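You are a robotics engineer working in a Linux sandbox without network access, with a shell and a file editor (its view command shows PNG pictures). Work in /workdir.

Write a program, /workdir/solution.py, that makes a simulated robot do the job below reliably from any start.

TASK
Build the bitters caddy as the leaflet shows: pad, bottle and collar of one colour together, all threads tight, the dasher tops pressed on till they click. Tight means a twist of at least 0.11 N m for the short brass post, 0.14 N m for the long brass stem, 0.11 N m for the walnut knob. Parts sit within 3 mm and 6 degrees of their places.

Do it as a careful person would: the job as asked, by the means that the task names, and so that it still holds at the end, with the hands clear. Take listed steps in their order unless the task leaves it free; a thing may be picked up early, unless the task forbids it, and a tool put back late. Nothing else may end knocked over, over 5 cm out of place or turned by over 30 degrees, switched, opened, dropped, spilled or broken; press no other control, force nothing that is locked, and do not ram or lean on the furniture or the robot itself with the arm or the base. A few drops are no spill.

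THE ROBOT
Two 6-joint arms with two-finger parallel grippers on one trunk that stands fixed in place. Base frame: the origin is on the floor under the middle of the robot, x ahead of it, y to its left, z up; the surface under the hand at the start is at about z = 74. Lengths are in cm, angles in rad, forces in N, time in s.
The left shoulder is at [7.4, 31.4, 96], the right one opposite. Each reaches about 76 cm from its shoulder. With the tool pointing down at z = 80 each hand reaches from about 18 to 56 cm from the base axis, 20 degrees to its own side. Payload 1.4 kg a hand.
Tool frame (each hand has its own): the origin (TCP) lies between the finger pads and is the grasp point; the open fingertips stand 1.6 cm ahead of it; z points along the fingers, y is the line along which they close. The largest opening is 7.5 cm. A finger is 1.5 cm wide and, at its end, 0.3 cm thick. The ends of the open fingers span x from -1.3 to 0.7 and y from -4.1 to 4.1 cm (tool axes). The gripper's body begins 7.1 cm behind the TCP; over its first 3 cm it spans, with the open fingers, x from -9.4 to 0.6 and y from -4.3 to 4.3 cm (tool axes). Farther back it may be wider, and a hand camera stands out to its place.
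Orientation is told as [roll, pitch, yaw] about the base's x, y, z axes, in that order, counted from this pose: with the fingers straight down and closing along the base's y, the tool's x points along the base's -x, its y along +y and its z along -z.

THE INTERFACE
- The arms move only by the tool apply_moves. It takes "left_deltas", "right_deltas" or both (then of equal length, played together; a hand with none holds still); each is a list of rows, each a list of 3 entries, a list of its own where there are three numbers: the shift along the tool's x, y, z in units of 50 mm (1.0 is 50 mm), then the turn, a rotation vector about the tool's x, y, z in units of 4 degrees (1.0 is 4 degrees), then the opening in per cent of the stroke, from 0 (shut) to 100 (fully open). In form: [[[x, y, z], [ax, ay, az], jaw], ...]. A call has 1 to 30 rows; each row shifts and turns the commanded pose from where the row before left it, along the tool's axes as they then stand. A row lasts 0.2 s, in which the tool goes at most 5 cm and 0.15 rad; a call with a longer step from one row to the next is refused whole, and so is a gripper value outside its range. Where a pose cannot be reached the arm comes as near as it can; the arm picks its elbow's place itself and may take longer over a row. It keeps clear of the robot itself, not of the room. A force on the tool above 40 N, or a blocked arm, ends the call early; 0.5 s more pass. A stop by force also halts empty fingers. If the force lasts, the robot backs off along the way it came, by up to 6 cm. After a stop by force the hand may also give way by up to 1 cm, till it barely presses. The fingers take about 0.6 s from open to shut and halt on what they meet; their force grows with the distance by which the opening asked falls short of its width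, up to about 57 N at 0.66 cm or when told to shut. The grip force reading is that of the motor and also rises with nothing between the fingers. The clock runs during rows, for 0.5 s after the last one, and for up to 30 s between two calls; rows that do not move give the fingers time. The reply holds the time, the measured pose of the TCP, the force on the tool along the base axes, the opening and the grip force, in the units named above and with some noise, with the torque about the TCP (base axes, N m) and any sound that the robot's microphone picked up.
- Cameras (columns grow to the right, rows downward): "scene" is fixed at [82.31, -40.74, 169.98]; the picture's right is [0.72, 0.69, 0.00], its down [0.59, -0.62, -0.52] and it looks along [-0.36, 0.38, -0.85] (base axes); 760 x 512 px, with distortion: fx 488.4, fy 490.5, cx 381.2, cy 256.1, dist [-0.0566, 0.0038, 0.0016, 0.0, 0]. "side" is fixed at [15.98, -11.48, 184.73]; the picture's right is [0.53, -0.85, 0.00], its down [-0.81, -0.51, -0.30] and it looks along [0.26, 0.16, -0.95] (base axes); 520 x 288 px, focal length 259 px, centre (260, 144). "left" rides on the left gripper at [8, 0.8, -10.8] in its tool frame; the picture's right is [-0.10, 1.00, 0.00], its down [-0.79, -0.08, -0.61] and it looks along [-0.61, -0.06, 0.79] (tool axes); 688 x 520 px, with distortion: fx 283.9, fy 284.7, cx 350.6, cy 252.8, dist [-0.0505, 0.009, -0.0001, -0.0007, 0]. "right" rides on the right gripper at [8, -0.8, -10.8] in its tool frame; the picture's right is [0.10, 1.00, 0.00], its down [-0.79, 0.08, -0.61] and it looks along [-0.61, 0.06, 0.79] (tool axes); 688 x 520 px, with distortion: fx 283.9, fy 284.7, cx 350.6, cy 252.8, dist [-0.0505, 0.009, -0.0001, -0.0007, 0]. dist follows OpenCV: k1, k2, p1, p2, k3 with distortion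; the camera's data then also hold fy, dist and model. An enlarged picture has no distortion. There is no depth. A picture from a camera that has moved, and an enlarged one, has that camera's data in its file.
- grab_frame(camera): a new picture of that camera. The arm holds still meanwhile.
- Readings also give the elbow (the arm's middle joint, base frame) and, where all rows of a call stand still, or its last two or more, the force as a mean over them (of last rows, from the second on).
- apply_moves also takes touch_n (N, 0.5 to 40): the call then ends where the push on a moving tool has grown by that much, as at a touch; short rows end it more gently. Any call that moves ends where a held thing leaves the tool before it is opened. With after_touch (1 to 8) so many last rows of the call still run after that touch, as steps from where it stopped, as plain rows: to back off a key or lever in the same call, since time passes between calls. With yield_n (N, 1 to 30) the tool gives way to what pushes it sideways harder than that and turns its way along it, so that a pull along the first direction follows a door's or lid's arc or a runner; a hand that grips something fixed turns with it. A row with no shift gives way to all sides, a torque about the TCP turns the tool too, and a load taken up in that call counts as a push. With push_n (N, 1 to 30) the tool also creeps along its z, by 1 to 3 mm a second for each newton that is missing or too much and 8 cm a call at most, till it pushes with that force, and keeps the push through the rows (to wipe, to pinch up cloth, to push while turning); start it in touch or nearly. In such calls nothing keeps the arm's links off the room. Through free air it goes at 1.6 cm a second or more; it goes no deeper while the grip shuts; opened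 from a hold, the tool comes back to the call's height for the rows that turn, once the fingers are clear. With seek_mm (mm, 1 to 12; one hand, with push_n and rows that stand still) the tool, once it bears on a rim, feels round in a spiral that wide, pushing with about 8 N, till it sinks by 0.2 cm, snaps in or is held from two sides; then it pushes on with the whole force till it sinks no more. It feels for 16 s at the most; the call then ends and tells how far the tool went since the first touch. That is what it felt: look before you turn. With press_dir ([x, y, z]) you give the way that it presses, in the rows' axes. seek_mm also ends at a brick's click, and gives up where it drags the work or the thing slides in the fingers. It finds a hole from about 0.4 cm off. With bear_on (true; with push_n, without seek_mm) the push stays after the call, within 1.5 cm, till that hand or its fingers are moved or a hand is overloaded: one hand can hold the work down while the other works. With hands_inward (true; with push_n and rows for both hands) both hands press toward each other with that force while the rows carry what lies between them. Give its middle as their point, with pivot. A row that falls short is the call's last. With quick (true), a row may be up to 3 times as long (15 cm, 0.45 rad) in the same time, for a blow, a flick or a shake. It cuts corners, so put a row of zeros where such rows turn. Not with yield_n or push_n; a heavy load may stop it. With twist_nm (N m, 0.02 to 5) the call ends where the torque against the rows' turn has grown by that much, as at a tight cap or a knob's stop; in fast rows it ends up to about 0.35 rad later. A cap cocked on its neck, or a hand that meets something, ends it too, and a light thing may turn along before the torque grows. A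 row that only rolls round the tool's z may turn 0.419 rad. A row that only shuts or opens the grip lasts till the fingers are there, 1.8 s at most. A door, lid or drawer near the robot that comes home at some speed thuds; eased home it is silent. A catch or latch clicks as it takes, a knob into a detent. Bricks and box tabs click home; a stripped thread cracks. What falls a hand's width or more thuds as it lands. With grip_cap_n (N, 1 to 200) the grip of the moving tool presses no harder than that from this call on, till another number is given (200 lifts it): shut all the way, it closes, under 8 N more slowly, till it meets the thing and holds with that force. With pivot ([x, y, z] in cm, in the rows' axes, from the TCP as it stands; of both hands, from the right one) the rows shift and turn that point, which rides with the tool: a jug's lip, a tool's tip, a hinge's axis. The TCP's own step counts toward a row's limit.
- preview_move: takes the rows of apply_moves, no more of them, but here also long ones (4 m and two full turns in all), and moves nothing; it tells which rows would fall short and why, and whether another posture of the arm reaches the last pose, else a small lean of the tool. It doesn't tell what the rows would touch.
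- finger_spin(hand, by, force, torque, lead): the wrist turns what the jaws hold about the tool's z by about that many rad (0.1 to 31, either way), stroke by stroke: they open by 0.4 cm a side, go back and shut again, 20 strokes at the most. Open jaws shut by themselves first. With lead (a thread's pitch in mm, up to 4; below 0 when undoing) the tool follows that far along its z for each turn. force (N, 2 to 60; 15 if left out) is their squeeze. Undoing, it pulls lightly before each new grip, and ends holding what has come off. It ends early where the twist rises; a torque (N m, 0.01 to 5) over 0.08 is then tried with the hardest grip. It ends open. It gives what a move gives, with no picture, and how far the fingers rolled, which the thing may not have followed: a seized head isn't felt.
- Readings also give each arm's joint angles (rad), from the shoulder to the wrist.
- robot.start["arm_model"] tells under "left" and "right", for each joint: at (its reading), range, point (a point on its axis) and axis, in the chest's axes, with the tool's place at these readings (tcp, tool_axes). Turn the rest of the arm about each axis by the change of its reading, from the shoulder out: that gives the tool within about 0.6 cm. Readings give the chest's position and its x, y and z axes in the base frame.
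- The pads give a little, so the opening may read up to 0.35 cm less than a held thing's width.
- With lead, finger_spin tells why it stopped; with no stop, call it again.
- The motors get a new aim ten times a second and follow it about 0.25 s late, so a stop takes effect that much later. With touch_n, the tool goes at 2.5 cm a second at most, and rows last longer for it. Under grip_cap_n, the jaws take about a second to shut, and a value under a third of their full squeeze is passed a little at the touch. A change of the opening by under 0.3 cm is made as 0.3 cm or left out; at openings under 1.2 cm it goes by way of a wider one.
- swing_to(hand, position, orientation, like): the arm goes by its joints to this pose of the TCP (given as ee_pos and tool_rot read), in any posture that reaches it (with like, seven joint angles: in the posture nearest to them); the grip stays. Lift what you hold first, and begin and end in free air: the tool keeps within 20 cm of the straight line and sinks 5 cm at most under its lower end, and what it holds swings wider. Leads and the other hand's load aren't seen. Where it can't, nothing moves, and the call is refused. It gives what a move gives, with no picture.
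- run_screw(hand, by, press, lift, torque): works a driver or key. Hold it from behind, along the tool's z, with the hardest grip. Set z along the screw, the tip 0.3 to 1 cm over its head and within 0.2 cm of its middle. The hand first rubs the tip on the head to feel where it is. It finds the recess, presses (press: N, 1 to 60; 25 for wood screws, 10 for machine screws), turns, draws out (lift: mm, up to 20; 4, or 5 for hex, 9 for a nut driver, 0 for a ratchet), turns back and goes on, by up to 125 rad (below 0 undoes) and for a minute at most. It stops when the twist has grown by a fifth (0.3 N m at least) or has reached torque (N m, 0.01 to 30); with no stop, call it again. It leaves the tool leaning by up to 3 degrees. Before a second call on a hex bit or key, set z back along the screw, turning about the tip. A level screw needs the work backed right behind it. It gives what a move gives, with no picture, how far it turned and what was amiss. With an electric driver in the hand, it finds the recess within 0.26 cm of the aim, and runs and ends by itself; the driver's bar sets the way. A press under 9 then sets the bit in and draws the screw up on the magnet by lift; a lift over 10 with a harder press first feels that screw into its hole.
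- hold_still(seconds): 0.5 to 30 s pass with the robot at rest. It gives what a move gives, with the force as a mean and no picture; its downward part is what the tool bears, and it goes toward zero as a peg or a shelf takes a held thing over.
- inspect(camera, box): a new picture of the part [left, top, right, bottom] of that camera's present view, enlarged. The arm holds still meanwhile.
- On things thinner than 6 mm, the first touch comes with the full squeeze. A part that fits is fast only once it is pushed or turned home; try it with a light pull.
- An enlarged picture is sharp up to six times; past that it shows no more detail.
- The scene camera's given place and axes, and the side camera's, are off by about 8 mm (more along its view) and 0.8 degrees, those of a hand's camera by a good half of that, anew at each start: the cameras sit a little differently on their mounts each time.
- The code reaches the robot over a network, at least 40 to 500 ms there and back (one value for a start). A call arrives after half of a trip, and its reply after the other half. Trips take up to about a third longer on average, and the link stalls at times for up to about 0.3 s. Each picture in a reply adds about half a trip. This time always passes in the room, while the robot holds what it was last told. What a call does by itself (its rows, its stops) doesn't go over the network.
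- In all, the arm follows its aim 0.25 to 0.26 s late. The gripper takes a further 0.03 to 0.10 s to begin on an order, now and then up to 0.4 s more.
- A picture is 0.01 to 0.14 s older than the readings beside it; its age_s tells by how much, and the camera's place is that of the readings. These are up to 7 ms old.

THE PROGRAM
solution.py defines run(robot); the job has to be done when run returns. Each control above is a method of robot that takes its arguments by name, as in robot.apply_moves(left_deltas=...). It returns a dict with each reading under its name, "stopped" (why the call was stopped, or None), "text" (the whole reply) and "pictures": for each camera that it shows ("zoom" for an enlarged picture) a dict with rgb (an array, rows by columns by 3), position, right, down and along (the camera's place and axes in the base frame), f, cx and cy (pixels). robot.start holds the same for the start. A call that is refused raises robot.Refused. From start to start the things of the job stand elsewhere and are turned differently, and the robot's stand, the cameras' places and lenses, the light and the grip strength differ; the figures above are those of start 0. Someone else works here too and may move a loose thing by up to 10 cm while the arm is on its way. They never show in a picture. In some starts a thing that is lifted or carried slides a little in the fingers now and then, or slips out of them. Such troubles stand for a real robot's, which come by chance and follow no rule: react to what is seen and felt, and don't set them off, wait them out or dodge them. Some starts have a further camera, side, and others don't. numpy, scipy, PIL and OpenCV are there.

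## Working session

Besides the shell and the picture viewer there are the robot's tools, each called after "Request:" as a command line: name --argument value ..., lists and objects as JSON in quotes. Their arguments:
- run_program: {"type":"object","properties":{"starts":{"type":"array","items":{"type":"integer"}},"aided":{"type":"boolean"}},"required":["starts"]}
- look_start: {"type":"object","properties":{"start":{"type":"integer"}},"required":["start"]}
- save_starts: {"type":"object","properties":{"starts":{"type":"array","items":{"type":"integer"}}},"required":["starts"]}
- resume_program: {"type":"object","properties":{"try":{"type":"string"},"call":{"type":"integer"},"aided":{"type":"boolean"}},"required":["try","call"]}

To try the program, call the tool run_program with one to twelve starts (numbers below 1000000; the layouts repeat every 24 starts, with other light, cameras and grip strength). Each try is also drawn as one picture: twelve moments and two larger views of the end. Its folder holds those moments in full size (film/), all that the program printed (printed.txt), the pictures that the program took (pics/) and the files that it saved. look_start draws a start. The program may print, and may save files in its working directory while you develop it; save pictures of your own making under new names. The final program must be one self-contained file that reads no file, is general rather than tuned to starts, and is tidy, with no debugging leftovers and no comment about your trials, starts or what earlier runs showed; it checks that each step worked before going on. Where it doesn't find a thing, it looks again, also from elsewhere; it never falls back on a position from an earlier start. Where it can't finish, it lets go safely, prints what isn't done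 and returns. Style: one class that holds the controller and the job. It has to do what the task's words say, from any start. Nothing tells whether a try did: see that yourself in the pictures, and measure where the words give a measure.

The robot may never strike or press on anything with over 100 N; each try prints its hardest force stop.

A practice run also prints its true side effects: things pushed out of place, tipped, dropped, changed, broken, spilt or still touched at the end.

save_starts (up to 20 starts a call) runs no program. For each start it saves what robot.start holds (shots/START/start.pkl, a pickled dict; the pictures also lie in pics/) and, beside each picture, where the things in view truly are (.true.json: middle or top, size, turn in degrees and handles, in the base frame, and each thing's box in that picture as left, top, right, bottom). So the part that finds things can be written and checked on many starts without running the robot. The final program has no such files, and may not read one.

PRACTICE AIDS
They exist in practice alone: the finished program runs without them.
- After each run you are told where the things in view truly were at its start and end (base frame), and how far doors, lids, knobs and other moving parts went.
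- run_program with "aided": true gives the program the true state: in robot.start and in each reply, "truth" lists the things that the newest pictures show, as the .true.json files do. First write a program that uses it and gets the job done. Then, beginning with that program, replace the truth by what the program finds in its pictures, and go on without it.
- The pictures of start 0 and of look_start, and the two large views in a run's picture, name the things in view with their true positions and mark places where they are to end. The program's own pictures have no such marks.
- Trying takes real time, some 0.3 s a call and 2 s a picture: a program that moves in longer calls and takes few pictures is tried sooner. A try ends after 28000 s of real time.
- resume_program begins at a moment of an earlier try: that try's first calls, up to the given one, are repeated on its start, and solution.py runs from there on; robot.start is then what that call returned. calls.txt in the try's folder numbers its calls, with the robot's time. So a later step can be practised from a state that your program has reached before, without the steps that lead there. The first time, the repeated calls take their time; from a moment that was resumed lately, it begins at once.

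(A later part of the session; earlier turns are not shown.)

```bash
cd /workdir; cat runs/*start10/printed.txt | cut -c1-400
```

```text
/workdir/runs/004_start10 ['.link', 'solution.py', 'printed.txt', 'pics'] True 3.13.15 (main, Aug  5 2026, 12:25:43) [GCC 15.3.0] 2
['Refused', 'start']
[[0, 0, 0], [0, 0, 0], 100] 1 -> 0.9 [26.52, -5.98, 96.28] [0.009, 0.004, 0.005] [-0.7, -0.5, -0.4] 7.5 [] 0.23
time: 0.9
left_ee_pos: [22.9, 50.27, 95.99]
left_tool_rot: [0.011, 0.003, 0.005]
left_contact_force: [0.3, -0.3, -0.2]
left_mean force: [-0.03, 0.11, -0.07]
left_moment: [0.01, 0.03, -0.01]
left_grip_width: 7.5
left_grasp_force: 0.1
left_joint angles: [-0.756, 0.084, 0.0, 1.817, 1.236, 1.581, -0.75]
left_elbow: [9.09, 32.89, 122.31]
right_ee_pos: [26.52, -5.98, 96.28]
right_tool_rot: [0.009, 0.004, 0.005]
right_contact_force: [-0.7, -0.5, -0.4]
right_mean force: [-0.08, -0.24, 0.08]
right_moment: [-0.03, -0.06, 0.02]
right_grip_width: 7.5
right_grasp_force: 0.1
right_joint angles: [0.763, 0.283, 0.0, 1.573, 1.285, 1.562, 0.757]
right_elbow: [12.8, -23.49, 121.4]
right joints allow a turn about the tool's z of: [1.222, -2.967]
chest position: [0.01, 0.01, 96.0]
chest axes: [[1.0, 0.0, 0.0], [0.0, 1.0, 0.0], [0.0, 0.0, 1.0]]
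dict_keys(['stopped', 'text', 'time', 'left_ee_pos', 'left_tool_rot', 'left_contact_force', 'left_mean force', 'left_moment', 'left_grip_width', 'left_grasp_force', 'left_joint angles', 'left_elbow', 'right_ee_pos', 'right_tool_rot', 'right_contact_force', 'right_mean force', 'right_moment', 'right_grip_width', 'right_grasp_force', 'right_joint angles', 'right_elbow', "right joints allow a turn ab
[[0, 0, 0], [0, 0, 0], 100] 1 -> 1.8 [26.52, -5.98, 96.28] [0.009, 0.004, 0.005] [-0.4, 0.4, 0.5] 7.5 [] 0.22
[[0, 0, 0], [0, 0, 0], 100] 5 -> 3.6 [26.52, -5.98, 96.28] [0.009, 0.004, 0.005] [0.3, 0.2, 0.4] 7.5 [] 0.33
[[-0.4, 0, 0], [0, 0, 0], 100] 5 -> 5.3 [36.34, -5.78, 96.38] [0.012, -0.004, 0.002] [-8.0, -4.4, -3.9] 7.5 [] 0.38
[[0, 0, 0], [0, 0, 0], 100] 3 -> 6.7 [36.37, -5.77, 96.39] [0.014, -0.005, 0.0] [-5.2, -4.3, -2.9] 7.5 [] 0.54
[[0, 0, 0.4], [0, 0, 0], 100] 5 -> 8.5 [36.42, -5.66, 86.86] [0.014, -0.007, 0.002] [0.0, 1.3, 1.8] 7.5 [] 0.42
[[0, 0, 0], [0, 0, 0], 100] 3 -> 9.8 [36.41, -5.67, 86.86] [0.014, -0.005, 0.002] [-0.1, 0.6, 0.5] 7.5 [] 0.27
[[-0.02, 0, 0], [0, 0, 0], 100] 1 -> 10.7 [36.44, -5.7, 86.73] [0.012, -0.004, 0.001] [-2.1, -1.1, 0.6] 7.5 [] 0.2
[[-0.02, 0, 0], [0, 0, 0], 100] 1 -> 11.6 [36.39, -5.72, 86.57] [0.01, 0.0, 0.002] [-3.9, -2.7, -0.6] 7.5 [] 0.39
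[[-0.02, 0, 0], [0, 0, 0], 100] 1 -> 12.6 [36.46, -5.7, 86.52] [0.009, 0.002, 0.002] [-5.1, -4.7, -1.3] 7.5 [] 0.21
[[-0.02, 0, 0], [0, 0, 0], 100] 1 -> 13.5 [36.55, -5.72, 86.45] [0.009, 0.002, 0.002] [-8.8, -5.3, -1.1] 7.5 [] 0.21
[[-0.02, 0, 0], [0, 0, 0], 100] 1 -> 14.4 [36.82, -5.6, 86.51] [0.012, -0.003, 0.002] [-5.3, -2.3, 0.0] 7.5 [] 0.21
[[-0.02, 0, 0], [0, 0, 0], 100] 1 -> 15.3 [37.02, -5.67, 86.53] [0.012, -0.003, 0.002] [-5.3, -1.6, -0.2] 7.5 [] 0.2
[[0.02, 0, 0], [0, 0, 0], 100] 1 -> 16.3 [37.01, -5.65, 86.51] [0.012, -0.003, 0.002] [-2.6, -1.2, 0.1] 7.5 [] 0.21
[[0.02, 0, 0], [0, 0, 0], 100] 1 -> 17.2 [37.01, -5.65, 86.52] [0.014, -0.005, 0.002] [4.2, 3.2, 0.6] 7.5 [] 0.36
[[0.02, 0, 0], [0, 0, 0], 100] 1 -> 18.2 [36.93, -5.64, 86.46] [0.012, -0.003, 0.004] [4.9, 2.5, 1.1] 7.5 [] 0.23
[[0.02, 0, 0], [0, 0, 0], 100] 1 -> 19.1 [36.76, -5.69, 86.36] [0.009, 0.002, 0.003] [4.4, 1.0, 1.1] 7.5 [] 0.21
[[0.02, 0, 0], [0, 0, 0], 100] 1 -> 20.1 [36.63, -5.79, 86.23] [0.007, 0.005, 0.005] [2.3, 2.0, 1.1] 7.5 [] 0.22
[[0.02, 0, 0], [0, 0, 0], 100] 1 -> 21.0 [36.43, -5.87, 86.06] [0.003, 0.01, 0.005] [2.9, 1.6, 0.5] 7.5 [] 0.21
[[0.02, 0, 0], [0, 0, 0], 100] 1 -> 21.9 [36.25, -5.93, 85.86] [0.0, 0.014, 0.005] [7.3, 4.0, -0.3] 7.5 [] 0.21
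[[0.02, 0, 0], [0, 0, 0], 100] 1 -> 22.9 [36.27, -5.96, 85.84] [0.0, 0.014, 0.005] [4.3, 2.2, 0.0] 7.5 [] 0.37
[[0.02, 0, 0], [0, 0, 0], 100] 1 -> 23.8 [36.14, -6.02, 85.73] [-0.002, 0.017, 0.007] [5.1, 3.3, -0.8] 7.5 [] 0.19
[[0.02, 0, 0], [0, 0, 0], 100] 1 -> 24.7 [36.11, -6.07, 85.78] [-0.002, 0.017, 0.005] [5.8, 5.5, -0.4] 7.5 [] 0.2
[[0, 0.02, 0], [0, 0, 0], 100] 1 -> 25.6 [36.05, -6.03, 85.77] [-0.002, 0.018, 0.007] [3.8, 1.9, -1.1] 7.5 [] 0.2
[[0, 0.02, 0], [0, 0, 0], 100] 1 -> 26.6 [35.99, -5.94, 85.75] [-0.002, 0.018, 0.009] [3.6, 1.3, 0.0] 7.5 [] 0.21
[[0, 0.02, 0], [0, 0, 0], 100] 1 -> 27.5 [35.96, -5.93, 85.75] [-0.002, 0.018, 0.009] [0.4, -1.3, -0.9] 7.5 [] 0.2
[[0, 0.02, 0], [0, 0, 0], 100] 1 -> 28.5 [35.89, -5.76, 85.77] [-0.002, 0.018, 0.009] [1.0, 0.0, -1.0] 7.5 [] 0.35
[[0, 0.02, 0], [0, 0, 0], 100] 1 -> 29.4 [35.93, -5.7, 85.83] [0.0, 0.016, 0.009] [-1.6, -3.1, -1.5] 7.5 [] 0.19
[[0, 0.02, 0], [0, 0, 0], 100] 1 -> 30.3 [35.91, -5.62, 85.84] [0.0, 0.014, 0.009] [-2.0, -3.9, -1.8] 7.5 [] 0.2
[[0, 0.02, 0], [0, 0, 0], 100] 1 -> 31.2 [36.0, -5.38, 85.98] [0.004, 0.009, 0.008] [-1.3, -2.0, -2.1] 7.5 [] 0.19
[[0, 0.02, 0], [0, 0, 0], 100] 1 -> 32.3 [35.97, -5.33, 85.98] [0.005, 0.009, 0.008] [-1.7, -3.0, -1.2] 7.5 [] 0.22
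[[0, -0.02, 0], [0, 0, 0], 100] 1 -> 33.2 [35.98, -5.34, 85.99] [0.005, 0.009, 0.008] [1.6, 0.9, 0.1] 7.5 [] 0.2
[[0, -0.02, 0], [0, 0, 0], 100] 1 -> 34.1 [36.01, -5.38, 85.99] [0.005, 0.009, 0.007] [-1.3, -1.0, -0.7] 7.5 [] 0.35
[[0, -0.02, 0], [0, 0, 0], 100] 1 -> 35.1 [36.01, -5.38, 85.99] [0.005, 0.009, 0.007] [1.5, -0.4, 0.1] 7.5 [] 0.2
[[0, -0.02, 0], [0, 0, 0], 100] 1 -> 36.1 [36.09, -5.51, 85.98] [0.005, 0.009, 0.005] [-1.0, -0.2, -0.1] 7.5 [] 0.21
[[0, -0.02, 0], [0, 0, 0], 100] 1 -> 37.0 [35.96, -5.54, 85.88] [0.002, 0.012, 0.005] [5.3, 2.2, -0.3] 7.5 [] 0.2
[[0, -0.02, 0], [0, 0, 0], 100] 1 -> 37.9 [35.97, -5.59, 85.87] [0.002, 0.012, 0.005] [2.6, 2.7, 0.2] 7.5 [] 0.21
[[0, -0.02, 0], [0, 0, 0], 100] 1 -> 38.9 [35.99, -5.63, 85.87] [0.002, 0.012, 0.004] [3.0, 2.4, -0.4] 7.5 [] 0.19
[[0, -0.02, 0], [0, 0, 0], 100] 1 -> 39.8 [35.93, -5.73, 85.79] [0.0, 0.014, 0.003] [4.8, 4.3, -0.2] 7.5 [] 0.37
[[0, -0.02, 0], [0, 0, 0], 100] 1 -> 40.7 [35.96, -5.83, 85.79] [0.0, 0.016, 0.001] [4.6, 4.2, 0.0] 7.5 [] 0.2
[[0, -0.02, 0], [0, 0, 0], 100] 1 -> 41.6 [35.83, -5.92, 85.71] [-0.002, 0.017, 0.002] [4.2, 4.5, 0.4] 7.5 [] 0.2
[[0, 0, -0.02], [0, 0, 0], 100] 1 -> 42.6 [35.82, -5.93, 85.74] [-0.002, 0.017, 0.002] [4.5, 4.5, -0.8] 7.5 [] 0.21
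[[0, 0, -0.02], [0, 0, 0], 100] 1 -> 43.5 [35.86, -5.99, 85.77] [-0.002, 0.017, 0.002] [4.5, 3.5, -2.2] 7.5 [] 0.21
[[0, 0, -0.02], [0, 0, 0], 100] 1 -> 44.4 [35.87, -5.98, 85.84] [0.0, 0.016, 0.002] [1.7, 2.2, -1.8] 7.5 [] 0.2
[[0, 0, -0.02], [0, 0, 0], 100] 1 -> 45.4 [35.82, -6.04, 85.9] [-0.004, 0.019, 0.002] [-1.1, 1.1, -2.4] 7.5 [] 0.36
[[0, 0, -0.02], [0, 0, 0], 100] 1 -> 46.3 [35.83, -6.03, 85.91] [-0.004, 0.019, 0.002] [-0.6, 0.3, -2.4] 7.5 [] 0.19
[[0, 0, -0.02], [0, 0, 0], 100] 1 -> 47.2 [35.84, -6.03, 86.0] [-0.004, 0.019, 0.002] [-3.2, -0.6, -2.8] 7.5 [] 0.19
[[0, 0, -0.02], [0, 0, 0], 100] 1 -> 48.1 [35.81, -6.01, 86.05] [-0.004, 0.019, 0.002] [1.5, 1.3, -2.6] 7.5 [] 0.2
[[0, 0, -0.02], [0, 0, 0], 100] 1 -> 49.1 [35.79, -6.08, 86.17] [-0.004, 0.021, 0.002] [0.6, 1.1, -2.9] 7.5 [] 0.19
[[0, 0, -0.02], [0, 0, 0], 100] 1 -> 50.0 [35.77, -6.07, 86.25] [-0.004, 0.021, 0.002] [0.3, 0.5, -2.4] 7.5 [] 0.2
[[0, 0, -0.02], [0, 0, 0], 100] 1 -> 50.9 [35.73, -6.09, 86.33] [-0.004, 0.021, 0.002] [0.0, 0.7, -2.7] 7.5 [] 0.34
[[0, 0, 0.02], [0, 0, 0], 100] 1 -> 51.9 [35.73, -6.05, 86.32] [-0.004, 0.019, 0.002] [-0.3, -0.9, -2.9] 7.5 [] 0.23
[[0, 0, 0.02], [0, 0, 0], 100] 1 -> 52.9 [35.73, -6.05, 86.34] [-0.004, 0.019, 0.002] [0.0, 1.1, -1.8] 7.5 [] 0.21
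[[0, 0, 0.02], [0, 0, 0], 100] 1 -> 53.8 [35.77, -6.07, 86.34] [-0.004, 0.019, 0.002] [0.9, 1.5, -2.3] 7.5 [] 0.25
[[0, 0, 0.02], [0, 0, 0], 100] 1 -> 54.8 [35.78, -6.06, 86.34] [-0.002, 0.019, 0.002] [1.4, 1.1, -1.2] 7.5 [] 0.21
[[0, 0, 0.02], [0, 0, 0], 100] 1 -> 55.7 [35.82, -6.04, 86.34] [-0.002, 0.018, 0.002] [5.0, 4.5, -0.2] 7.5 [] 0.2
[[0, 0, 0.02], [0, 0, 0], 100] 1 -> 56.6 [35.85, -6.01, 86.31] [0.0, 0.016, 0.002] [4.4, 3.5, -1.0] 7.5 [] 0.38
[[0, 0, 0.02], [0, 0, 0], 100] 1 -> 57.6 [35.85, -6.02, 86.3] [0.0, 0.016, 0.002] [3.3, 3.2, 0.2] 7.5 [] 0.22
[[0, 0, 0.02], [0, 0, 0], 100] 1 -> 58.5 [35.87, -5.96, 86.28] [0.002, 0.014, 0.002] [3.9, 3.3, 0.3] 7.5 [] 0.21
[[0, 0, 0.02], [0, 0, 0], 100] 1 -> 59.5 [35.92, -5.97, 86.18] [0.002, 0.012, 0.002] [3.5, 3.4, 0.0] 7.5 [] 0.21
[[0, 0, 0.02], [0, 0, 0], 100] 1 -> 60.4 [35.95, -5.94, 86.17] [0.004, 0.01, 0.002] [3.3, 2.8, 0.3] 7.5 [] 0.23
taken dict_keys(['stopped', 'text', 'taken', 'pictures']) 0.7420361042022705
{'stopped': None, 'text': 'right hand would fall short: row 1 (row 1: joint 4 at its end (1 is at the shoulder); short by 28.6 cm and 0.0 rad; no clear posture reaches the last pose from here)', 'right hand would fall short': 'row 1 (row 1: joint 4 at its end (1 is at the shoulder); short by 28.6 cm and 0.0 rad; no clear posture reaches the last pose from here)', 'pictures': {}}
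time: 62.3
left_ee_pos: [22.92, 50.27, 96.0]
left_tool_rot: [0.011, 0.003, 0.005]
left_contact_force: [0.3, -0.4, 0.4]
left_mean force: [-0.09, 0.12, -0.16]
left_moment: [0.01, 0.0, -0.02]
left_grip_width: 7.5
left_grasp_force: 0.1
left_joint angles: [-0.756, 0.086, 0.0, 1.817, 1.236, 1.581, -0.75]
left_elbow: [9.09, 32.89, 122.31]
right_ee_pos: [35.95, -5.94, 86.17]
right_tool_rot: [0.004, 0.01, 0.002]
right_contact_force: [2.7, 3.0, 1.0]
right_mean force: [3.08, 2.63, 0.26]
right_moment: [-0.06, 0.04, -0.02]
right_grip_width: 7.5
right_grasp_force: 0.0
right_joint angles: [0.607, 0.644, 0.0, 1.447, 1.058, 1.562, 0.606]
right_elbow: [20.58, -19.79, 117.09]
chest position: [0.01, 0.01, 96.0]
chest axes: [[1.0, 0.0, 0.0], [0.0, 1.0, 0.0], [0.0, 0.0, 1.0]]
```

```bash
mkdir -p /workdir/dev; cd /workdir; cat > dev/lib.py <<'EOF'
import numpy as np, pickle, time
from scipy.spatial.transform import Rotation as Rot
np.set_printoptions(precision=3, suppress=True, linewidth=200)
R0=np.diag([-1.,1,-1])
J=[0,1,3,4,5,6]
def rv(v): return Rot.from_rotvec(v).as_matrix()
def lg(R): return Rot.from_matrix(R).as_rotvec()
def rpy(a): return Rot.from_euler('xyz',a).as_matrix()@R0
def to_rpy(R): return Rot.from_matrix(R@R0).as_euler('xyz')
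class Kin:
    def __init__(s,start,h):
        m=start['arm_model'][h]; c=np.array(start['chest position'],float)
        s.at=np.array(m['at'])[J]; s.pt=np.array(m['point'])[J]+c
        s.ax=np.array(m['axis'])[J]; s.ax/=np.linalg.norm(s.ax,axis=1)[:,None]
        s.p=np.array(m['tcp'])+c; s.R=Rot.from_matrix(np.array(m['tool_axes']).T).as_matrix()
        s.rng=np.array(m['range'])[J]
    def fk(s,q,full=False):
        R=np.eye(3); t=np.zeros(3); P=[];A=[]
        for i in range(6):
            P.append(R@s.pt[i]+t); A.append(R@s.ax[i])
            Ri=rv(s.ax[i]*(q[i]-s.at[i])); t=t+R@(s.pt[i]-Ri@s.pt[i]); R=R@Ri
        p=R@s.p+t; Rt=R@s.R
        if full: return p,Rt,np.array(P),np.array(A)
        return p,Rt
    def jac(s,q):
        p,R,P,A=s.fk(q,True)
        return p,R,np.vstack([np.cross(A,p-P).T,A.T])
    def ik(s,p,R,q):
        q=np.array(q,float)
        for _ in range(60):
            pp,RR,Jm=s.jac(q); e=np.r_[p-pp,20*lg(R@RR.T)]; Jm[3:]*=20
            d=np.linalg.solve(Jm.T@Jm+1e-2*np.eye(6),Jm.T@e); d*=min(1,0.3/max(np.abs(d).max(),1e-9))
            q=np.clip(q+d,s.rng[:,0],s.rng[:,1])
            if np.abs(d).max()<1e-7: break
        return q,np.linalg.norm(e)
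class Dev:
    def __init__(s,robot,model=None):
        s.r=robot; s.last=robot.start; m=model or robot.start
        s.k={h:Kin(m,h) for h in('left','right')}
        s.cmd={h:s.pose(h) for h in s.k}; s.jaw={h:100 for h in s.k}; s.log=[]
    def pose(s,h): return np.array(s.last[h+'_ee_pos']),rpy(s.last[h+'_tool_rot'])
    def q(s,h): return np.array(s.last[h+'_joint angles'])[J]
    def note(s,r,**k):
        if 'time' in r: s.last=r
        s.log.append(dict(k,reply=r,last=s.last,cmd=dict(s.cmd)))
        return r
    def rows(s,h,p,R,step=3.,astep=0.12,n=None):
        p0,Rc=s.cmd[h]; w=lg(Rc.T@R); d=np.array(p)-p0
        n=n or max(1,int(np.ceil(max(np.linalg.norm(d)/step,np.linalg.norm(w)/astep))))
        out=[]
        for i in range(n):
            Ri=Rc@rv(w*i/n)
            out.append([(Ri.T@d/n/5).tolist(),(w/n/np.radians(4)).tolist(),s.jaw[h]])
        s.cmd[h]=(np.array(p,float),R)
        return out
    def go(s,h,p,R=None,still=0,step=3.,astep=0.12,n=None,**k):
        R=s.cmd[h][1] if R is None else R
        rows=s.rows(h,p,R,step,astep,n)+[[[0,0,0],[0,0,0],s.jaw[h]]]*still
        while rows:
            r=s.note(s.r.apply_moves(**{h+'_deltas':rows[:30]},**k),kind='go',h=h); rows=rows[30:]
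        if r['stopped']: print('STOP',r['stopped'])
        return r
    def grip(s,h,j,**k):
        s.jaw[h]=j; return s.note(s.r.apply_moves(**{h+'_deltas':[[[0,0,0],[0,0,0],j]]},**k),kind='grip',h=h)
    def pic(s,c,box=None,tag=''):
        r=s.r.grab_frame(camera=c) if box is None else s.r.inspect(camera=c,box=box)
        s.note(r,kind='pic',cam=c,tag=tag)
        return list(r['pictures'].values())[0]
    def save(s): pickle.dump(dict(start=s.r.start,log=s.log),open('log.pkl','wb'))
EOF
cat > solution.py <<'EOF'
import sys; sys.path.insert(0,'/workdir/dev')
from lib import *
def run(robot):
    d=Dev(robot); h='right'; k=d.k[h]
    r=robot.swing_to(hand=h,position=[45,-5,88],orientation=[0,0,0]); d.note(r,kind='swing'); print(r['text'][:100], r['right_ee_pos'], r['right_tool_rot'])
    d.cmd[h]=(np.array([45.,-5,88]),rpy([0,0,0]))
    q0,e=k.ik(*d.cmd[h],d.q(h)); print(q0,e,d.q(h)-q0, k.fk(d.q(h))[0], d.pose(h)[0])
    for j in range(6):
        print('joint',j)
        for a in [4,8,12,16,20,24,20,16,12,8,4,0,-4,-8,-12,-16,-20,-16,-12,-8,-4,0]:
            q=q0.copy(); q[j]+=a*1e-3
            r=d.go(h,*k.fk(q))
            pm,Rm=d.pose(h)
            print(a,np.round((d.q(h)-q0)*1e3,1),np.round((k.ik(pm,Rm,q)[0]-q0)*1e3,1),r['right_contact_force'])
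    d.save()
EOF
```

```text
(no output)
```

Request:
run_program --starts '[10]' --aided true

```text
start 10: the program ran to its end; ended at 126 s after 133 calls; force stops 0; side effects: none; picture: runs/005_start10/film.png
truly, at the start (base frame, cm): marble caddy base middle [45.3, 10.0, 75.4], turned -147.0 degrees; walnut gallery plate middle [58.3, -26.1, 75.4], turned -90.0 degrees; orange bitters bottle middle [61.3, 38.3, 79.9], turned -90.0 degrees; orange neck collar middle [50.6, 44.4, 75.0], turned 18.0 degrees; red bitters bottle middle [61.3, 50.7, 79.9], turned -90.0 degrees; red neck collar middle [52.8, 32.1, 75.0], turned -90.0 degrees; green bitters bottle middle [61.3, 32.1, 79.9], turned -90.0 degrees; green neck collar middle [52.8, 50.7, 75.0], turned -90.0 degrees; blue bitters bottle middle [61.3, 44.5, 79.9], turned -90.0 degrees; blue neck collar middle [52.8, 38.3, 75.0], turned -90.0 degrees; short brass post middle [56.8, -38.1, 77.6], turned -90.0 degrees; long brass stem middle [62.3, -38.1, 78.4], turned -90.0 degrees; walnut knob middle [46.3, -38.6, 75.8], turned -90.0 degrees; steel dasher top middle [45.3, 44.5, 76.0], turned -90.0 degrees; steel dasher top middle [45.3, 35.2, 76.0], turned -90.0 degrees; steel dasher top middle [44.9, -28.4, 76.0], turned -116.0 degrees
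truly, at the end (base frame, cm): marble caddy base middle [45.3, 10.0, 75.4], turned -147.0 degrees; walnut gallery plate middle [58.3, -26.1, 75.4], turned -90.0 degrees; orange bitters bottle middle [61.3, 38.3, 79.9], turned -90.0 degrees; orange neck collar middle [50.6, 44.4, 75.0], turned 18.0 degrees; red bitters bottle middle [61.3, 50.7, 79.9], turned -90.0 degrees; red neck collar middle [52.8, 32.1, 75.0], turned -90.0 degrees; green bitters bottle middle [61.3, 32.1, 79.9], turned -90.0 degrees; green neck collar middle [52.8, 50.7, 75.0], turned -90.0 degrees; blue bitters bottle middle [61.3, 44.5, 79.9], turned -90.0 degrees; blue neck collar middle [52.8, 38.3, 75.0], turned -90.0 degrees; short brass post middle [56.8, -38.1, 77.6], turned -90.0 degrees; long brass stem middle [62.3, -38.1, 78.4], turned -90.0 degrees; walnut knob middle [46.3, -38.6, 75.8], turned -90.0 degrees; steel dasher top middle [45.3, 44.5, 76.0], turned -90.0 degrees; steel dasher top middle [45.3, 35.2, 76.0], turned -90.0 degrees; steel dasher top middle [44.9, -28.4, 76.0], turned -116.0 degrees
 [ -0.6   6.8 -25.5  17.1  -4.7  -0.6] [ -1.2   7.5 -26.1  17.8  -5.3   0.8] [3.8, 1.6, 1.7]
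-8 [  1.4   6.8 -25.5  17.1  -3.7   1.4] [  1.2   6.8 -25.5  17.2  -2.6   1.2] [4.5, 1.3, 2.2]
-4 [ -0.6   4.8 -18.5  14.1  -3.7   1.4] [ -0.5   3.1 -14.   11.1  -3.6   1.5] [3.5, 2.0, 1.0]
0 [ -0.6   4.8 -18.5  14.1  -3.7   1.4] [ -0.6   2.4 -12.3  10.1  -3.6   1.4] [2.7, 1.7, 0.9]
joint 5
4 [ -0.6   6.8 -22.5  15.1  -3.7   1.4] [ -0.2   5.3 -18.   13.8  -4.1  -0.2] [0.2, -1.3, 0.2]
8 [ -0.6   6.8 -22.5  15.1  -3.7   2.4] [ -1.1   4.8 -17.1  13.4  -4.1   1.9] [1.8, 0.5, 0.9]
12 [ -0.6   6.8 -22.5  15.1  -3.7   2.4] [ -0.5   5.3 -17.7  13.5  -4.1   2.5] [0.5, 0.5, 0.0]
16 [ -0.6   6.8 -22.5  15.1  -3.7   2.4] [ -0.5   5.3 -17.7  13.5  -4.1   2.5] [0.0, 0.1, 1.1]
20 [ -0.6  10.8 -27.5  19.1  -3.7  11.4] [ -1.4   7.3 -21.5  15.3  -4.1  10.6] [-3.8, -2.4, -0.2]
24 [ -0.6   8.8 -24.5  17.1  -3.7  11.4] [ -0.5   5.1 -17.8  12.9  -3.6  11.5] [-0.5, -0.3, -0.5]
20 [ -0.6   8.8 -24.5  17.1  -3.7  11.4] [ -0.9   6.5 -20.   14.5  -4.1  11.1] [-1.2, -0.8, -0.5]
16 [ -0.6   8.8 -24.5  17.1  -3.7  11.4] [ -0.9   6.5 -20.   14.5  -4.1  11.1] [-2.0, -1.1, 0.1]
12 [ -0.6   4.8 -20.5  14.1  -3.7  11.4] [ -0.3   3.4 -15.   11.8  -3.6  11.7] [4.4, 2.2, 0.2]
8 [  1.4   6.8 -22.5  15.1  -3.7  11.4] [  0.3   5.4 -18.2  13.9  -4.1  11.3] [-5.0, -4.0, -0.6]
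4 [ -0.6   6.8 -20.5  14.1  -3.7   8.4] [ -0.8   8.  -23.5  15.7  -3.6   8.2] [2.2, 0.9, 1.1]
0 [ -2.6   6.8 -18.5  14.1  -3.7   6.4] [ -3.1   5.4 -16.8  11.6  -3.6   7.9] [-2.3, -1.6, 0.3]
-4 [ -2.6   8.8 -24.5  17.1  -3.7   4.4] [ -3.    9.5 -24.   16.5  -4.6   4. ] [-7.8, -5.1, -1.9]
-8 [ -0.6   4.8 -15.5   8.1  -3.7  -5.6] [ -0.5   4.6 -12.6   7.7  -4.5  -5.5] [-4.4, -1.5, 0.0]
-12 [ -0.6   3.8 -11.5   7.1  -3.7  -5.6] [ -1.2   6.5 -17.3  10.6  -4.5  -5.2] [9.1, 5.7, 1.6]
-16 [ -0.6   4.8 -11.5   8.1  -3.7  -5.6] [-1.2  3.7 -9.3  6.3 -5.  -5.2] [1.3, 2.0, 0.1]
-20 [  1.4   3.8 -10.5   8.1  -1.7 -12.6] [  1.3   4.6 -12.    8.2  -2.7 -12.7] [10.8, 5.3, 1.3]
-16 [ -0.6   4.8 -10.5   7.1  -3.7 -14.6] [ -0.9   3.9  -8.4   7.   -3.7 -12.9] [1.3, 0.7, -0.5]
-12 [ -2.6  10.8 -20.5  14.1  -3.7 -12.6] [ -1.9   7.5 -16.6  12.6  -4.2 -12.9] [-7.5, -4.8, -2.5]
-8 [ -2.6   6.8 -17.5  10.1  -3.7 -12.6] [ -1.8   8.6 -19.1  12.5  -4.6 -13.8] [-1.9, -0.9, 0.0]
-4 [ -0.6  10.8 -24.5  17.1  -3.7  -9.6] [ -1.    6.9 -17.5  12.2  -3.2  -8. ] [-9.7, -5.5, -2.9]
0 [ -0.6   6.8 -20.5  12.1  -3.7  -7.6] [ -0.3   5.  -15.7  10.4  -4.5  -9.3] [1.7, 1.1, 0.3]
```

```bash
cd /workdir; cat runs/005*/printed.txt | sed 's/\] \[.*\] \[/] [/' | cut -c1-200
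```

```text
time: 1.5
left_ee_pos: [22.92, 50.26, 95.99]
left_tool_rot: [0.011, 0.003, 0.005]
left_contact_force [45.03, -4.83, 88.81] [0.014, -0.011, -0.002]
[0.523 1.061 0.625 1.456 1.571 0.523] 1.6808360938085094e-08 [ 0.001 -0.017  0.     0.001 -0.007  0.001] [45.03 -4.83 88.81]
joint 0
4 [  2.4 -19.2  14.5  -6.9  -4.7   2.4] [-1.6, -0.8, 1.3]
8 [  4.4 -19.2  12.5  -5.9  -6.7   2.4] [-2.7, -1.9, 0.4]
12 [  6.4 -17.2  10.5  -5.9  -6.7   2.4] [-4.0, -2.5, -0.3]
16 [ 9.4 -7.2 -3.5  3.1 -6.7  2.4] [-12.6, -9.6, -2.0]
20 [16.4 -9.2 -3.5  0.1 -3.7  1.4] [6.3, 3.3, 1.7]
24 [ 22.4 -10.2  10.5  -6.9  -4.7   2.4] [2.6, 1.0, 1.4]
20 [ 22.4 -10.2   9.5  -6.9  -4.7   1.4] [7.9, 5.6, 2.4]
16 [18.4 -9.2  7.5 -5.9 -3.7  2.4] [5.4, 3.8, 1.5]
12 [16.4 -9.2  5.5 -3.9 -4.7  1.4] [-1.5, -0.3, 0.0]
8 [15.4 -9.2  7.5 -5.9 -3.7  2.4] [0.4, 0.7, 0.5]
4 [11.4 -7.2  5.5 -3.9 -3.7  1.4] [-3.0, -1.3, -0.3]
0 [ 8.4 -7.2  0.5 -1.9 -3.7  2.4] [-0.2, 0.5, -0.6]
-4 [ 1.4 -3.2 -6.5  1.1 -3.7  1.4] [-10.4, -5.1, -2.8]
-8 [ -2.6   3.8 -22.5  12.1  -4.7   2.4] [0.0, 1.5, 2.2]
-12 [ -7.6   3.8 -24.5  14.1  -4.7   1.4] [-11.7, -6.6, -2.3]
-16 [ -9.6  -0.2 -15.5   5.1  -3.7   2.4] [0.7, 0.8, 0.5]
-20 [-12.6  -2.2  -4.5   3.1  -3.7   2.4] [3.2, 2.2, 2.0]
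-16 [-12.6  -3.2   2.5   0.1  -3.7   2.4] [10.0, 5.9, 1.8]
-12 [-11.6  -5.2   9.5  -3.9  -4.7   2.4] [7.7, 3.9, 2.3]
-8 [-9.6 -5.2 12.5 -5.9 -3.7  2.4] [11.3, 6.4, 2.1]
-4 [-7.6 -2.2  7.5  0.1 -4.7  1.4] [-1.9, -0.6, -1.1]
0 [ -5.6  -5.2  14.5 -10.9  -3.7   1.4] [8.0, 3.0, 2.2]
joint 1
4 [-5.6 -2.2  7.5 -3.9 -1.7  1.4] [-2.7, -2.6, 0.0]
8 [ -4.6  10.8 -22.5  15.1  -3.7   1.4] [-9.6, -7.4, -1.6]
12 [-4.6  3.8  3.5 -1.9 -3.7  1.4] [3.1, 0.8, 1.4]
16 [ -4.6   1.8  26.5 -12.9  -3.7   1.4] [-5.5, -2.6, -1.1]
20 [-0.6  4.8 16.5 -5.9 -1.7  1.4] [-2.5, -1.1, -0.4]
24 [ -2.6  22.8 -17.5  12.1  -1.7   1.4] [1.1, -0.4, 1.2]
20 [-2.6 17.8 10.5 -5.9 -3.7  1.4] [-9.4, -5.1, -1.2]
16 [-2.6 18.8  7.5 -3.9 -1.7  1.4] [-4.5, -3.3, -2.0]
12 [-0.6 17.8 -3.5  0.1  0.3  2.4] [7.9, 3.5, 1.6]
8 [-0.6 17.8 -4.5  3.1 -1.7  1.4] [8.6, 3.7, 1.4]
4 [-2.6 17.8 -3.5  1.1 -3.7  1.4] [3.9, 1.8, 0.6]
0 [ -2.6   6.8  19.5 -12.9  -1.7   1.4] [8.6, 4.9, 0.5]
-4 [-2.6 11.8  2.5 -1.9 -1.7  1.4] [4.0, 1.7, -2.4]
-8 [-2.6  8.8  7.5 -5.9 -1.7  1.4] [6.9, 2.8, -0.8]
-12 [ -2.6  15.8 -24.5  17.1  -1.7   1.4] [-2.6, -0.9, -1.7]
-16 [ -2.6  13.8 -29.5  19.1  -1.7   1.4] [-1.9, -0.8, -2.2]
-20 [ -2.6  13.8 -27.5  17.1  -1.7   1.4] [0.4, -0.2, -1.1]
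-16 [ -2.6   6.8 -17.5  10.1  -1.7   1.4] [6.7, 3.5, 0.5]
-12 [-2.6  3.8  3.5 -3.9 -1.7  1.4] [12.8, 8.3, 1.5]
-8 [-2.6  3.8 -8.5  8.1 -1.7  1.4] [-5.4, -2.6, -1.7]
-4 [-2.6  3.8 -6.5  7.1 -1.7  1.4] [-0.2, -0.1, 0.1]
0 [ -2.6  -3.2  21.5 -10.9  -1.7   1.4] [0.3, -0.7, 0.0]
joint 2
4 [-2.6 -0.2 14.5 -3.9 -1.7  1.4] [-2.5, -1.4, -1.6]
8 [ -2.6   8.8 -18.5  17.1  -1.7   1.4] [-4.7, -2.8, -1.0]
12 [ -2.6   4.8 -11.5  12.1  -1.7   1.4] [0.5, 0.9, 1.9]
16 [-0.6  3.8 -4.5  8.1 -1.7  1.4] [3.4, 1.7, 0.2]
20 [-2.6  3.8  5.5  7.1 -1.7  1.4] [-7.1, -3.8, -1.7]
24 [-0.6 -0.2 17.5  1.1 -1.7  1.4] [3.2, 1.2, 1.7]
20 [-0.6  3.8  9.5  7.1 -1.7  1.4] [-3.9, -2.4, -0.9]
16 [ -0.6   4.8 -10.5  17.1  -1.7   1.4] [4.5, 1.5, 1.2]
12 [ -0.6   6.8 -10.5  17.1  -1.7   1.4] [-6.7, -3.9, -2.2]
8 [-0.6  3.8  0.5  5.1 -1.7  1.4] [7.8, 4.0, 1.2]
4 [-0.6  4.8 -4.5  7.1 -1.7  1.4] [-1.9, -1.3, -0.3]
0 [ -0.6   4.8 -11.5  10.1  -1.7   1.4] [2.5, 1.0, 0.5]
-4 [-0.6  3.8  2.5  1.1 -1.7  1.4] [-3.0, -1.8, -0.1]
-8 [ -0.6  10.8 -29.5  17.1  -1.7   1.4] [-5.3, -3.6, -1.5]
-12 [ -0.6   8.8 -22.5  12.1  -1.7   1.4] [-2.3, -3.2, -1.8]
-16 [ -0.6  10.8 -29.5  14.1  -1.7   1.4] [-4.9, -2.4, -1.1]
-20 [ -2.6  10.8 -27.5  10.1  -3.7   1.4] [-5.0, -2.2, -2.7]
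-16 [ -4.6   3.8 -17.5   1.1  -3.7   1.4] [10.8, 5.7, 1.6]
-12 [ -2.6   8.8 -25.5  12.1  -1.7   1.4] [-4.9, -3.0, -1.1]
-8 [ -2.6   4.8 -18.5   7.1  -1.7   1.4] [2.6, 1.8, 0.1]
-4 [-2.6  1.8 -4.5  0.1 -1.7  1.4] [4.8, 2.7, 0.2]
0 [-2.6  4.8 -8.5  3.1 -1.7  1.4] [0.6, 0.2, 0.3]
joint 3
4 [-0.6  3.8  5.5  0.1 -1.7 -0.6] [-7.6, -3.3, -1.8]
8 [ -2.6   6.8 -10.5  15.1  -1.7  -0.6] [-4.2, -3.3, -0.7]
12 [-2.6  1.8  0.5  8.1 -1.7 -0.6] [3.5, 2.5, 0.1]
16 [-4.6  4.8  2.5 19.1 -1.7 -0.6] [-13.2, -6.0, -3.5]
20 [-2.6 -0.2  9.5 12.1 -1.7 -0.6] [12.1, 7.2, 2.7]
24 [-2.6  4.8  0.5 26.1 -1.7 -0.6] [-3.7, -1.2, -1.9]
20 [-2.6  4.8  0.5 26.1 -1.7 -0.6] [-3.2, -1.8, -0.9]
16 [ -0.6   4.8 -15.5  28.1  -1.7  -0.6] [5.5, 3.4, 0.5]
12 [ -0.6   8.8 -18.5  31.1  -1.7  -0.6] [-4.9, -2.9, -1.1]
8 [ -0.6  10.8 -31.5  33.1  -1.7   1.4] [-4.7, -3.3, -1.4]
4 [ -0.6   8.8 -22.5  21.1  -1.7  -0.6] [-2.7, -2.0, -0.5]
0 [ -0.6   3.8 -11.5   8.1  -1.7   1.4] [5.5, 2.8, 2.1]
-4 [ -0.6   6.8 -17.5  12.1  -1.7  -0.6] [-1.3, -0.3, 0.7]
-8 [ -2.6   6.8 -15.5   8.1  -1.7  -0.6] [-6.7, -3.4, -1.9]
-12 [ -0.6   6.8 -18.5   8.1  -1.7   1.4] [-1.8, -1.6, -1.1]
-16 [ -2.6   6.8 -25.5   5.1  -1.7   1.4] [6.4, 2.5, 1.2]
-20 [ -0.6   1.8   2.5 -17.9  -1.7   1.4] [4.9, 1.7, 0.4]
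-16 [ -4.6   8.8 -20.5   0.1  -3.7  -0.6] [-11.9, -6.3, -2.1]
-12 [ -2.6   4.8 -15.5  -3.9  -1.7  -0.6] [3.5, 2.0, 0.9]
-8 [-4.6  4.8 -6.5 -5.9 -3.7 -0.6] [-5.4, -2.6, -2.8]
-4 [-4.6  3.8 -1.5 -5.9 -1.7 -0.6] [-5.4, -3.1, -0.3]
0 [-0.6  3.8 -3.5  1.1 -1.7  1.4] [3.3, 2.0, 0.4]
joint 4
4 [-4.6  1.8  0.5 -1.9 -1.7 -0.6] [10.8, 6.6, 2.5]
8 [-0.6  3.8 -4.5  3.1  5.3  1.4] [7.3, 3.7, 1.1]
12 [-2.6  4.8 -6.5  3.1  5.3 -0.6] [4.4, 2.2, 0.5]
16 [ 1.4  4.8 -8.5  7.1 10.3  1.4] [-3.5, -2.1, -0.8]
20 [-0.6  4.8 -8.5  7.1 10.3  1.4] [-0.9, -0.7, -0.5]
24 [-0.6  3.8 -6.5  5.1 14.3 -0.6] [2.4, 0.1, 0.2]
20 [-0.6  3.8 -6.5  5.1 14.3 -0.6] [1.4, -0.1, -0.1]
16 [ -0.6   6.8 -10.5  10.1  12.3  -0.6] [-2.2, -2.4, -0.5]
12 [ -0.6   4.8 -10.5   8.1  12.3   1.4] [-2.7, -1.6, -1.3]
8 [-2.6  3.8 -6.5  7.1 10.3 -0.6] [2.0, 1.0, 0.5]
4 [ -0.6   4.8 -10.5   8.1  10.3   1.4] [-2.7, -1.0, -1.4]
0 [ -0.6   8.8 -22.5  15.1   9.3   1.4] [-5.3, -3.1, -1.5]
-4 [ -0.6  11.8 -36.5  24.1   5.3   1.4] [-5.5, -4.1, -0.5]
-8 [  1.4  10.8 -34.5  22.1   3.3   1.4] [1.7, 1.0, -0.9]
-12 [  1.4  10.8 -34.5  22.1   0.3   1.4] [4.7, 2.0, 1.9]
-16 [ -2.6  10.8 -32.5  22.1  -4.7  -0.6] [-8.9, -4.4, -0.8]
-20 [  1.4  11.8 -36.5  24.1  -4.7   1.4] [-5.4, -2.8, -1.1]
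-16 [ -0.6  10.8 -32.5  21.1  -4.7   1.4] [-0.2, 0.2, -0.1]
-12 [ -0.6   6.8 -25.5  17.1  -4.7  -0.6] [3.8, 1.6, 1.7]
-8 [  1.4   6.8 -25.5  17.1  -3.7   1.4] [4.5, 1.3, 2.2]
-4 [ -0.6   4.8 -18.5  14.1  -3.7   1.4] [3.5, 2.0, 1.0]
0 [ -0.6   4.8 -18.5  14.1  -3.7   1.4] [2.7, 1.7, 0.9]
joint 5
4 [ -0.6   6.8 -22.5  15.1  -3.7   1.4] [0.2, -1.3, 0.2]
8 [ -0.6   6.8 -22.5  15.1  -3.7   2.4] [1.8, 0.5, 0.9]
12 [ -0.6   6.8 -22.5  15.1  -3.7   2.4] [0.5, 0.5, 0.0]
16 [ -0.6   6.8 -22.5  15.1  -3.7   2.4] [0.0, 0.1, 1.1]
20 [ -0.6  10.8 -27.5  19.1  -3.7  11.4] [-3.8, -2.4, -0.2]
24 [ -0.6   8.8 -24.5  17.1  -3.7  11.4] [-0.5, -0.3, -0.5]
20 [ -0.6   8.8 -24.5  17.1  -3.7  11.4] [-1.2, -0.8, -0.5]
16 [ -0.6   8.8 -24.5  17.1  -3.7  11.4] [-2.0, -1.1, 0.1]
12 [ -0.6   4.8 -20.5  14.1  -3.7  11.4] [4.4, 2.2, 0.2]
8 [  1.4   6.8 -22.5  15.1  -3.7  11.4] [-5.0, -4.0, -0.6]
4 [ -0.6   6.8 -20.5  14.1  -3.7   8.4] [2.2, 0.9, 1.1]
0 [ -2.6   6.8 -18.5  14.1  -3.7   6.4] [-2.3, -1.6, 0.3]
-4 [ -2.6   8.8 -24.5  17.1  -3.7   4.4] [-7.8, -5.1, -1.9]
-8 [ -0.6   4.8 -15.5   8.1  -3.7  -5.6] [-4.4, -1.5, 0.0]
-12 [ -0.6   3.8 -11.5   7.1  -3.7  -5.6] [9.1, 5.7, 1.6]
-16 [ -0.6   4.8 -11.5   8.1  -3.7  -5.6] [1.3, 2.0, 0.1]
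-20 [  1.4   3.8 -10.5   8.1  -1.7 -12.6] [10.8, 5.3, 1.3]
-16 [ -0.6   4.8 -10.5   7.1  -3.7 -14.6] [1.3, 0.7, -0.5]
-12 [ -2.6  10.8 -20.5  14.1  -3.7 -12.6] [-7.5, -4.8, -2.5]
-8 [ -2.6   6.8 -17.5  10.1  -3.7 -12.6] [-1.9, -0.9, 0.0]
-4 [ -0.6  10.8 -24.5  17.1  -3.7  -9.6] [-9.7, -5.5, -2.9]
0 [ -0.6   6.8 -20.5  12.1  -3.7  -7.6] [1.7, 1.1, 0.3]
```

```bash
cd /workdir; cat > tmp/an1.py <<'EOF'
import sys; sys.path.insert(0,'/workdir/dev')
from lib import *
import glob
L=pickle.load(open(glob.glob('runs/005*/log.pkl')[0],'rb')); k=Kin(L['start'],'right')
import cv2
T=[];E=[];X=[]
for e in L['log'][1:]:
    r=e['reply']; q=np.array(r['right_joint angles'])[J]; p,R,Jm=k.jac(q); Jm[:3]/=100
    tau=Jm.T@np.r_[r['right_contact_force'],r['right_moment']]
    qc=k.ik(*e['cmd']['right'],q)[0]
    T.append(tau);E.append(qc-q)
    X.append(np.r_[10*(np.array(r['right_ee_pos'])-e['cmd']['right'][0]),1e3*lg(rpy(r['right_tool_rot'])@e['cmd']['right'][1].T)])
T=np.array(T);E=np.array(E);X=np.array(X)
for i in list(range(0,44,2)): print(np.round(T[i],2),np.round(E[i]*1e3),np.round(X[i],1))
for j in range(6): print(j,np.corrcoef(T[:,j],E[:,j])[0,1],np.polyfit(E[:,j],T[:,j],1),T[:,j].min(),T[:,j].max())
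for h in ('left','right'):
    k=Kin(L['start'],h); print(h,k.pt,k.ax,k.p,k.at,sep='\n')
EOF
python3 tmp/an1.py
```

```text
[ 0.11 -0.41  0.13  0.51 -0.05 -0.05] [  2.  19. -14.   7.   5.  -2.] [-0.3  0.7  5.4 10.  -7.  -4. ]
[ 0.05  0.48  1.03  1.12  0.03 -0.12] [  6.  17. -10.   6.   7.  -2.] [ 0.7 -1.3  5.  10.  -4.9 -9. ]
[-0.37 -1.17 -1.71 -1.53 -0.03  0.16] [ 4.  9.  4. -0.  4. -1.] [ 1.4  0.1  4.4  8.1 -6.9 -4. ]
[ 0.1  -1.75 -2.46 -2.17 -0.23  0.24] [-2. 10. -9.  7.  5. -1.] [-0.4  1.6  2.5  9.1 -4.8 -1. ]
[ 0.24  0.1   0.29  0.34 -0.12  0.02] [-4.  9. -5.  4.  5. -1.] [-1.1  2.5  2.2  7.  -2.9  4. ]
[ 0.27  0.36  0.72  0.75 -0.14 -0.07] [-7.  7. -5.  4.  4. -1.] [-1.8  3.4  2.1  7.  -4.   5. ]
[ 0.59  2.08  2.93  2.62 -0.13 -0.18] [-5.  3.  7. -1.  4. -1.] [-0.8  3.2  2.9  7.  -6.   4. ]
[ 0.24  1.93  3.12  3.04  0.04 -0.23] [ -4.  -4.  25. -14.   5.  -1.] [-0.6  3.1  3.8  7.  -2.1  3. ]
[ 0.07 -1.16 -1.2  -0.83 -0.15  0.11] [-7.  2.  5. -3.  4. -2.] [-1.6  3.7  2.4  5.  -2.1  4. ]
[-0.37 -1.65 -2.24 -1.93 -0.01  0.19] [-0.  5. -9.  4.  5. -2.] [-1.3  0.3  0.2  4.   2.9 -2. ]
[ 0.23  0.66  0.66  0.44 -0.1  -0.02] [ 4.  2. -7. -0.  5. -1.] [-0.5 -1.2 -0.4  2.   5.  -5. ]
[-0.35  0.31  0.78  0.89  0.1  -0.12] [ 6.  6. -7.  4.  2. -1.] [ 0.9 -1.8  1.3  4.  -1.5 -5. ]
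[-0.49 -0.86 -0.93 -0.67  0.1   0.07] [ 5.  8. -3.  2.  4. -1.] [ 1.1 -1.4  2.9  6.  -3.4 -5. ]
[ 0.22  0.41  0.66  0.64 -0.1  -0.07] [  1.  15. -16.   6.   2.  -1.] [-0.1 -0.8  2.9  3.  -3.3 -2. ]
[ 0.33  1.39  2.45  2.41 -0.02 -0.21] [  3.   2. -10.   6.   4.  -1.] [-0.4 -0.9 -1.3  1.   3.7 -2.9]
[-0.5  -1.35 -2.05 -1.88 -0.02  0.04] [ 1. -6.  4. -0. -0. -2.] [ 0.7 -0.2 -1.7  1.   1.6 -4. ]
[-0.26 -0.62 -1.02 -0.99  0.07  0.07] [  3. -14.   4.  -1.   4.  -1.] [-0.7 -1.  -5.  -3.  12.5 -3. ]
[-0.31  0.66 -0.44 -1.16  0.09  0.06] [  3. -16.  -2.   2.   2.  -1.] [-1.2 -1.2 -7.5 -5.  15.5 -3. ]
[ 0.28  0.92  0.86  0.53 -0.06 -0.02] [  3. -28.  25. -17.   2.  -1.] [-0.8 -1.2 -6.4 -7.  19.4 -4. ]
[-0.17  0.46  0.17 -0.11  0.07 -0.02] [  3. -34.  28. -17.   2.  -1.] [-0.6 -1.6 -8.5 -9.9 22.4 -5. ]
[ 0.05 -1.81 -3.41 -3.48 -0.19  0.37] [  3. -16.  -3.   4.   2.  -1.] [-0.5 -1.3 -7.5 -6.  14.4 -3. ]
[ 0.05 -0.02  0.03  0.06 -0.02 -0.04] [ 3. -8.  7. -7.  2. -1.] [-0.6 -0.9 -1.4 -2.   6.5 -3. ]
0 -0.19074679508930287 [-22.348  -0.03 ] -0.8236411876399607 0.895396309805552
1 -0.19814450649779916 [-24.99   -0.051] -2.2693970981795504 2.6332987522131375
2 0.23078696873684304 [25.7   -0.199] -3.460289341522024 3.6673532426103
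3 -0.3093217935862344 [-49.084  -0.311] -3.483936011672907 3.577190146490928
4 -0.1672431851978418 [-4.437  0.014] -0.31205925414405955 0.3289583990019971
5 -0.18023754959393784 [-7.9   -0.012] -0.41940406713023054 0.3670040914360386
left
[[  6.01  30.01  91.91]
 [  7.47  31.38  96.  ]
 [  9.09  32.91 122.31]
 [ 27.37  50.14 120.02]
 [ 30.26  52.87 112.63]
 [ 27.37  50.19 109.09]]
[[ 0.     0.    -1.   ]
 [-0.686  0.728  0.   ]
 [-0.686  0.728  0.   ]
 [-0.686  0.728  0.   ]
 [ 0.728  0.686  0.004]
 [ 0.004 -0.01   1.   ]]
[22.92 50.29 96.01]
[-0.756  0.084  1.817  1.236  1.581 -0.75 ]
right
[[  6.01 -29.99  91.91]
 [  7.45 -28.61  96.  ]
 [ 12.76 -23.52 121.36]
 [ 30.96  -6.1  120.28]
 [ 33.84  -3.35 112.89]
 [ 30.97  -6.05 109.35]]
[[ 0.     0.     1.   ]
 [-0.692  0.722  0.   ]
 [-0.692  0.722  0.   ]
 [-0.692  0.722  0.   ]
 [-0.722 -0.692 -0.003]
 [-0.004  0.009 -1.   ]]
[26.52 -5.96 96.27]
[0.764 0.282 1.572 1.284 1.561 0.758]
```

```bash
cd /workdir; cat > solution.py <<'EOF'
import sys; sys.path.insert(0,'/workdir/dev')
from lib import *
def run(robot):
    d=Dev(robot); h='right'; k=d.k[h]
    P=np.array([32.,-3,85]); R=rpy([0,0,0.8])
    r=robot.swing_to(hand=h,position=P.tolist(),orientation=[0,0,0.8]); d.note(r,kind='swing')
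    d.cmd[h]=(P,R)
    def show(t):
        r=d.last; qc=k.ik(*d.cmd[h],d.q(h))[0]
        print(t,np.round(10*(d.pose(h)[0]-P),1),np.round(1e3*lg(d.pose(h)[1]@R.T)),np.round((d.q(h)-qc)*1e3),r['right_contact_force'])
    show('swing')
    for i in range(4): d.go(h,P,R); show('zero')
    for i in range(4): d.go(h,P+[0,0,1e-3*(i%2)],R); show('tiny')
    for v in ([3,0,0],[-3,0,0],[0,3,0],[0,-3,0],[0,0,3],[0,0,-3],[0,0,3],[0,0,3]):
        d.go(h,P+v,R); d.go(h,P,R,n=5); show(v)
        d.go(h,P,R,still=4); show('  still')
    for rep in range(2):
      for v in ([3,0,0],[0,-3,0],[0,0,3],[0,0,-3]):
        d.go(h,P+v,R)
        rows=[]
        for a in (0.8,-0.8,0.6,-0.6,0.45,-0.45,0.3,-0.3,0.15,-0.15,0):
            q=k.ik(P,R,d.q(h))[0]+a*np.array([.025,.04,.04,-.04,.025,.025])
            rows+=d.rows(h,*k.fk(q),n=1)+[[[0,0,0],[0,0,0],100]]*rep
        d.note(robot.apply_moves(right_deltas=rows)); show(('dither',rep,v))
    d.save()
EOF
```

```text
(no output)
```

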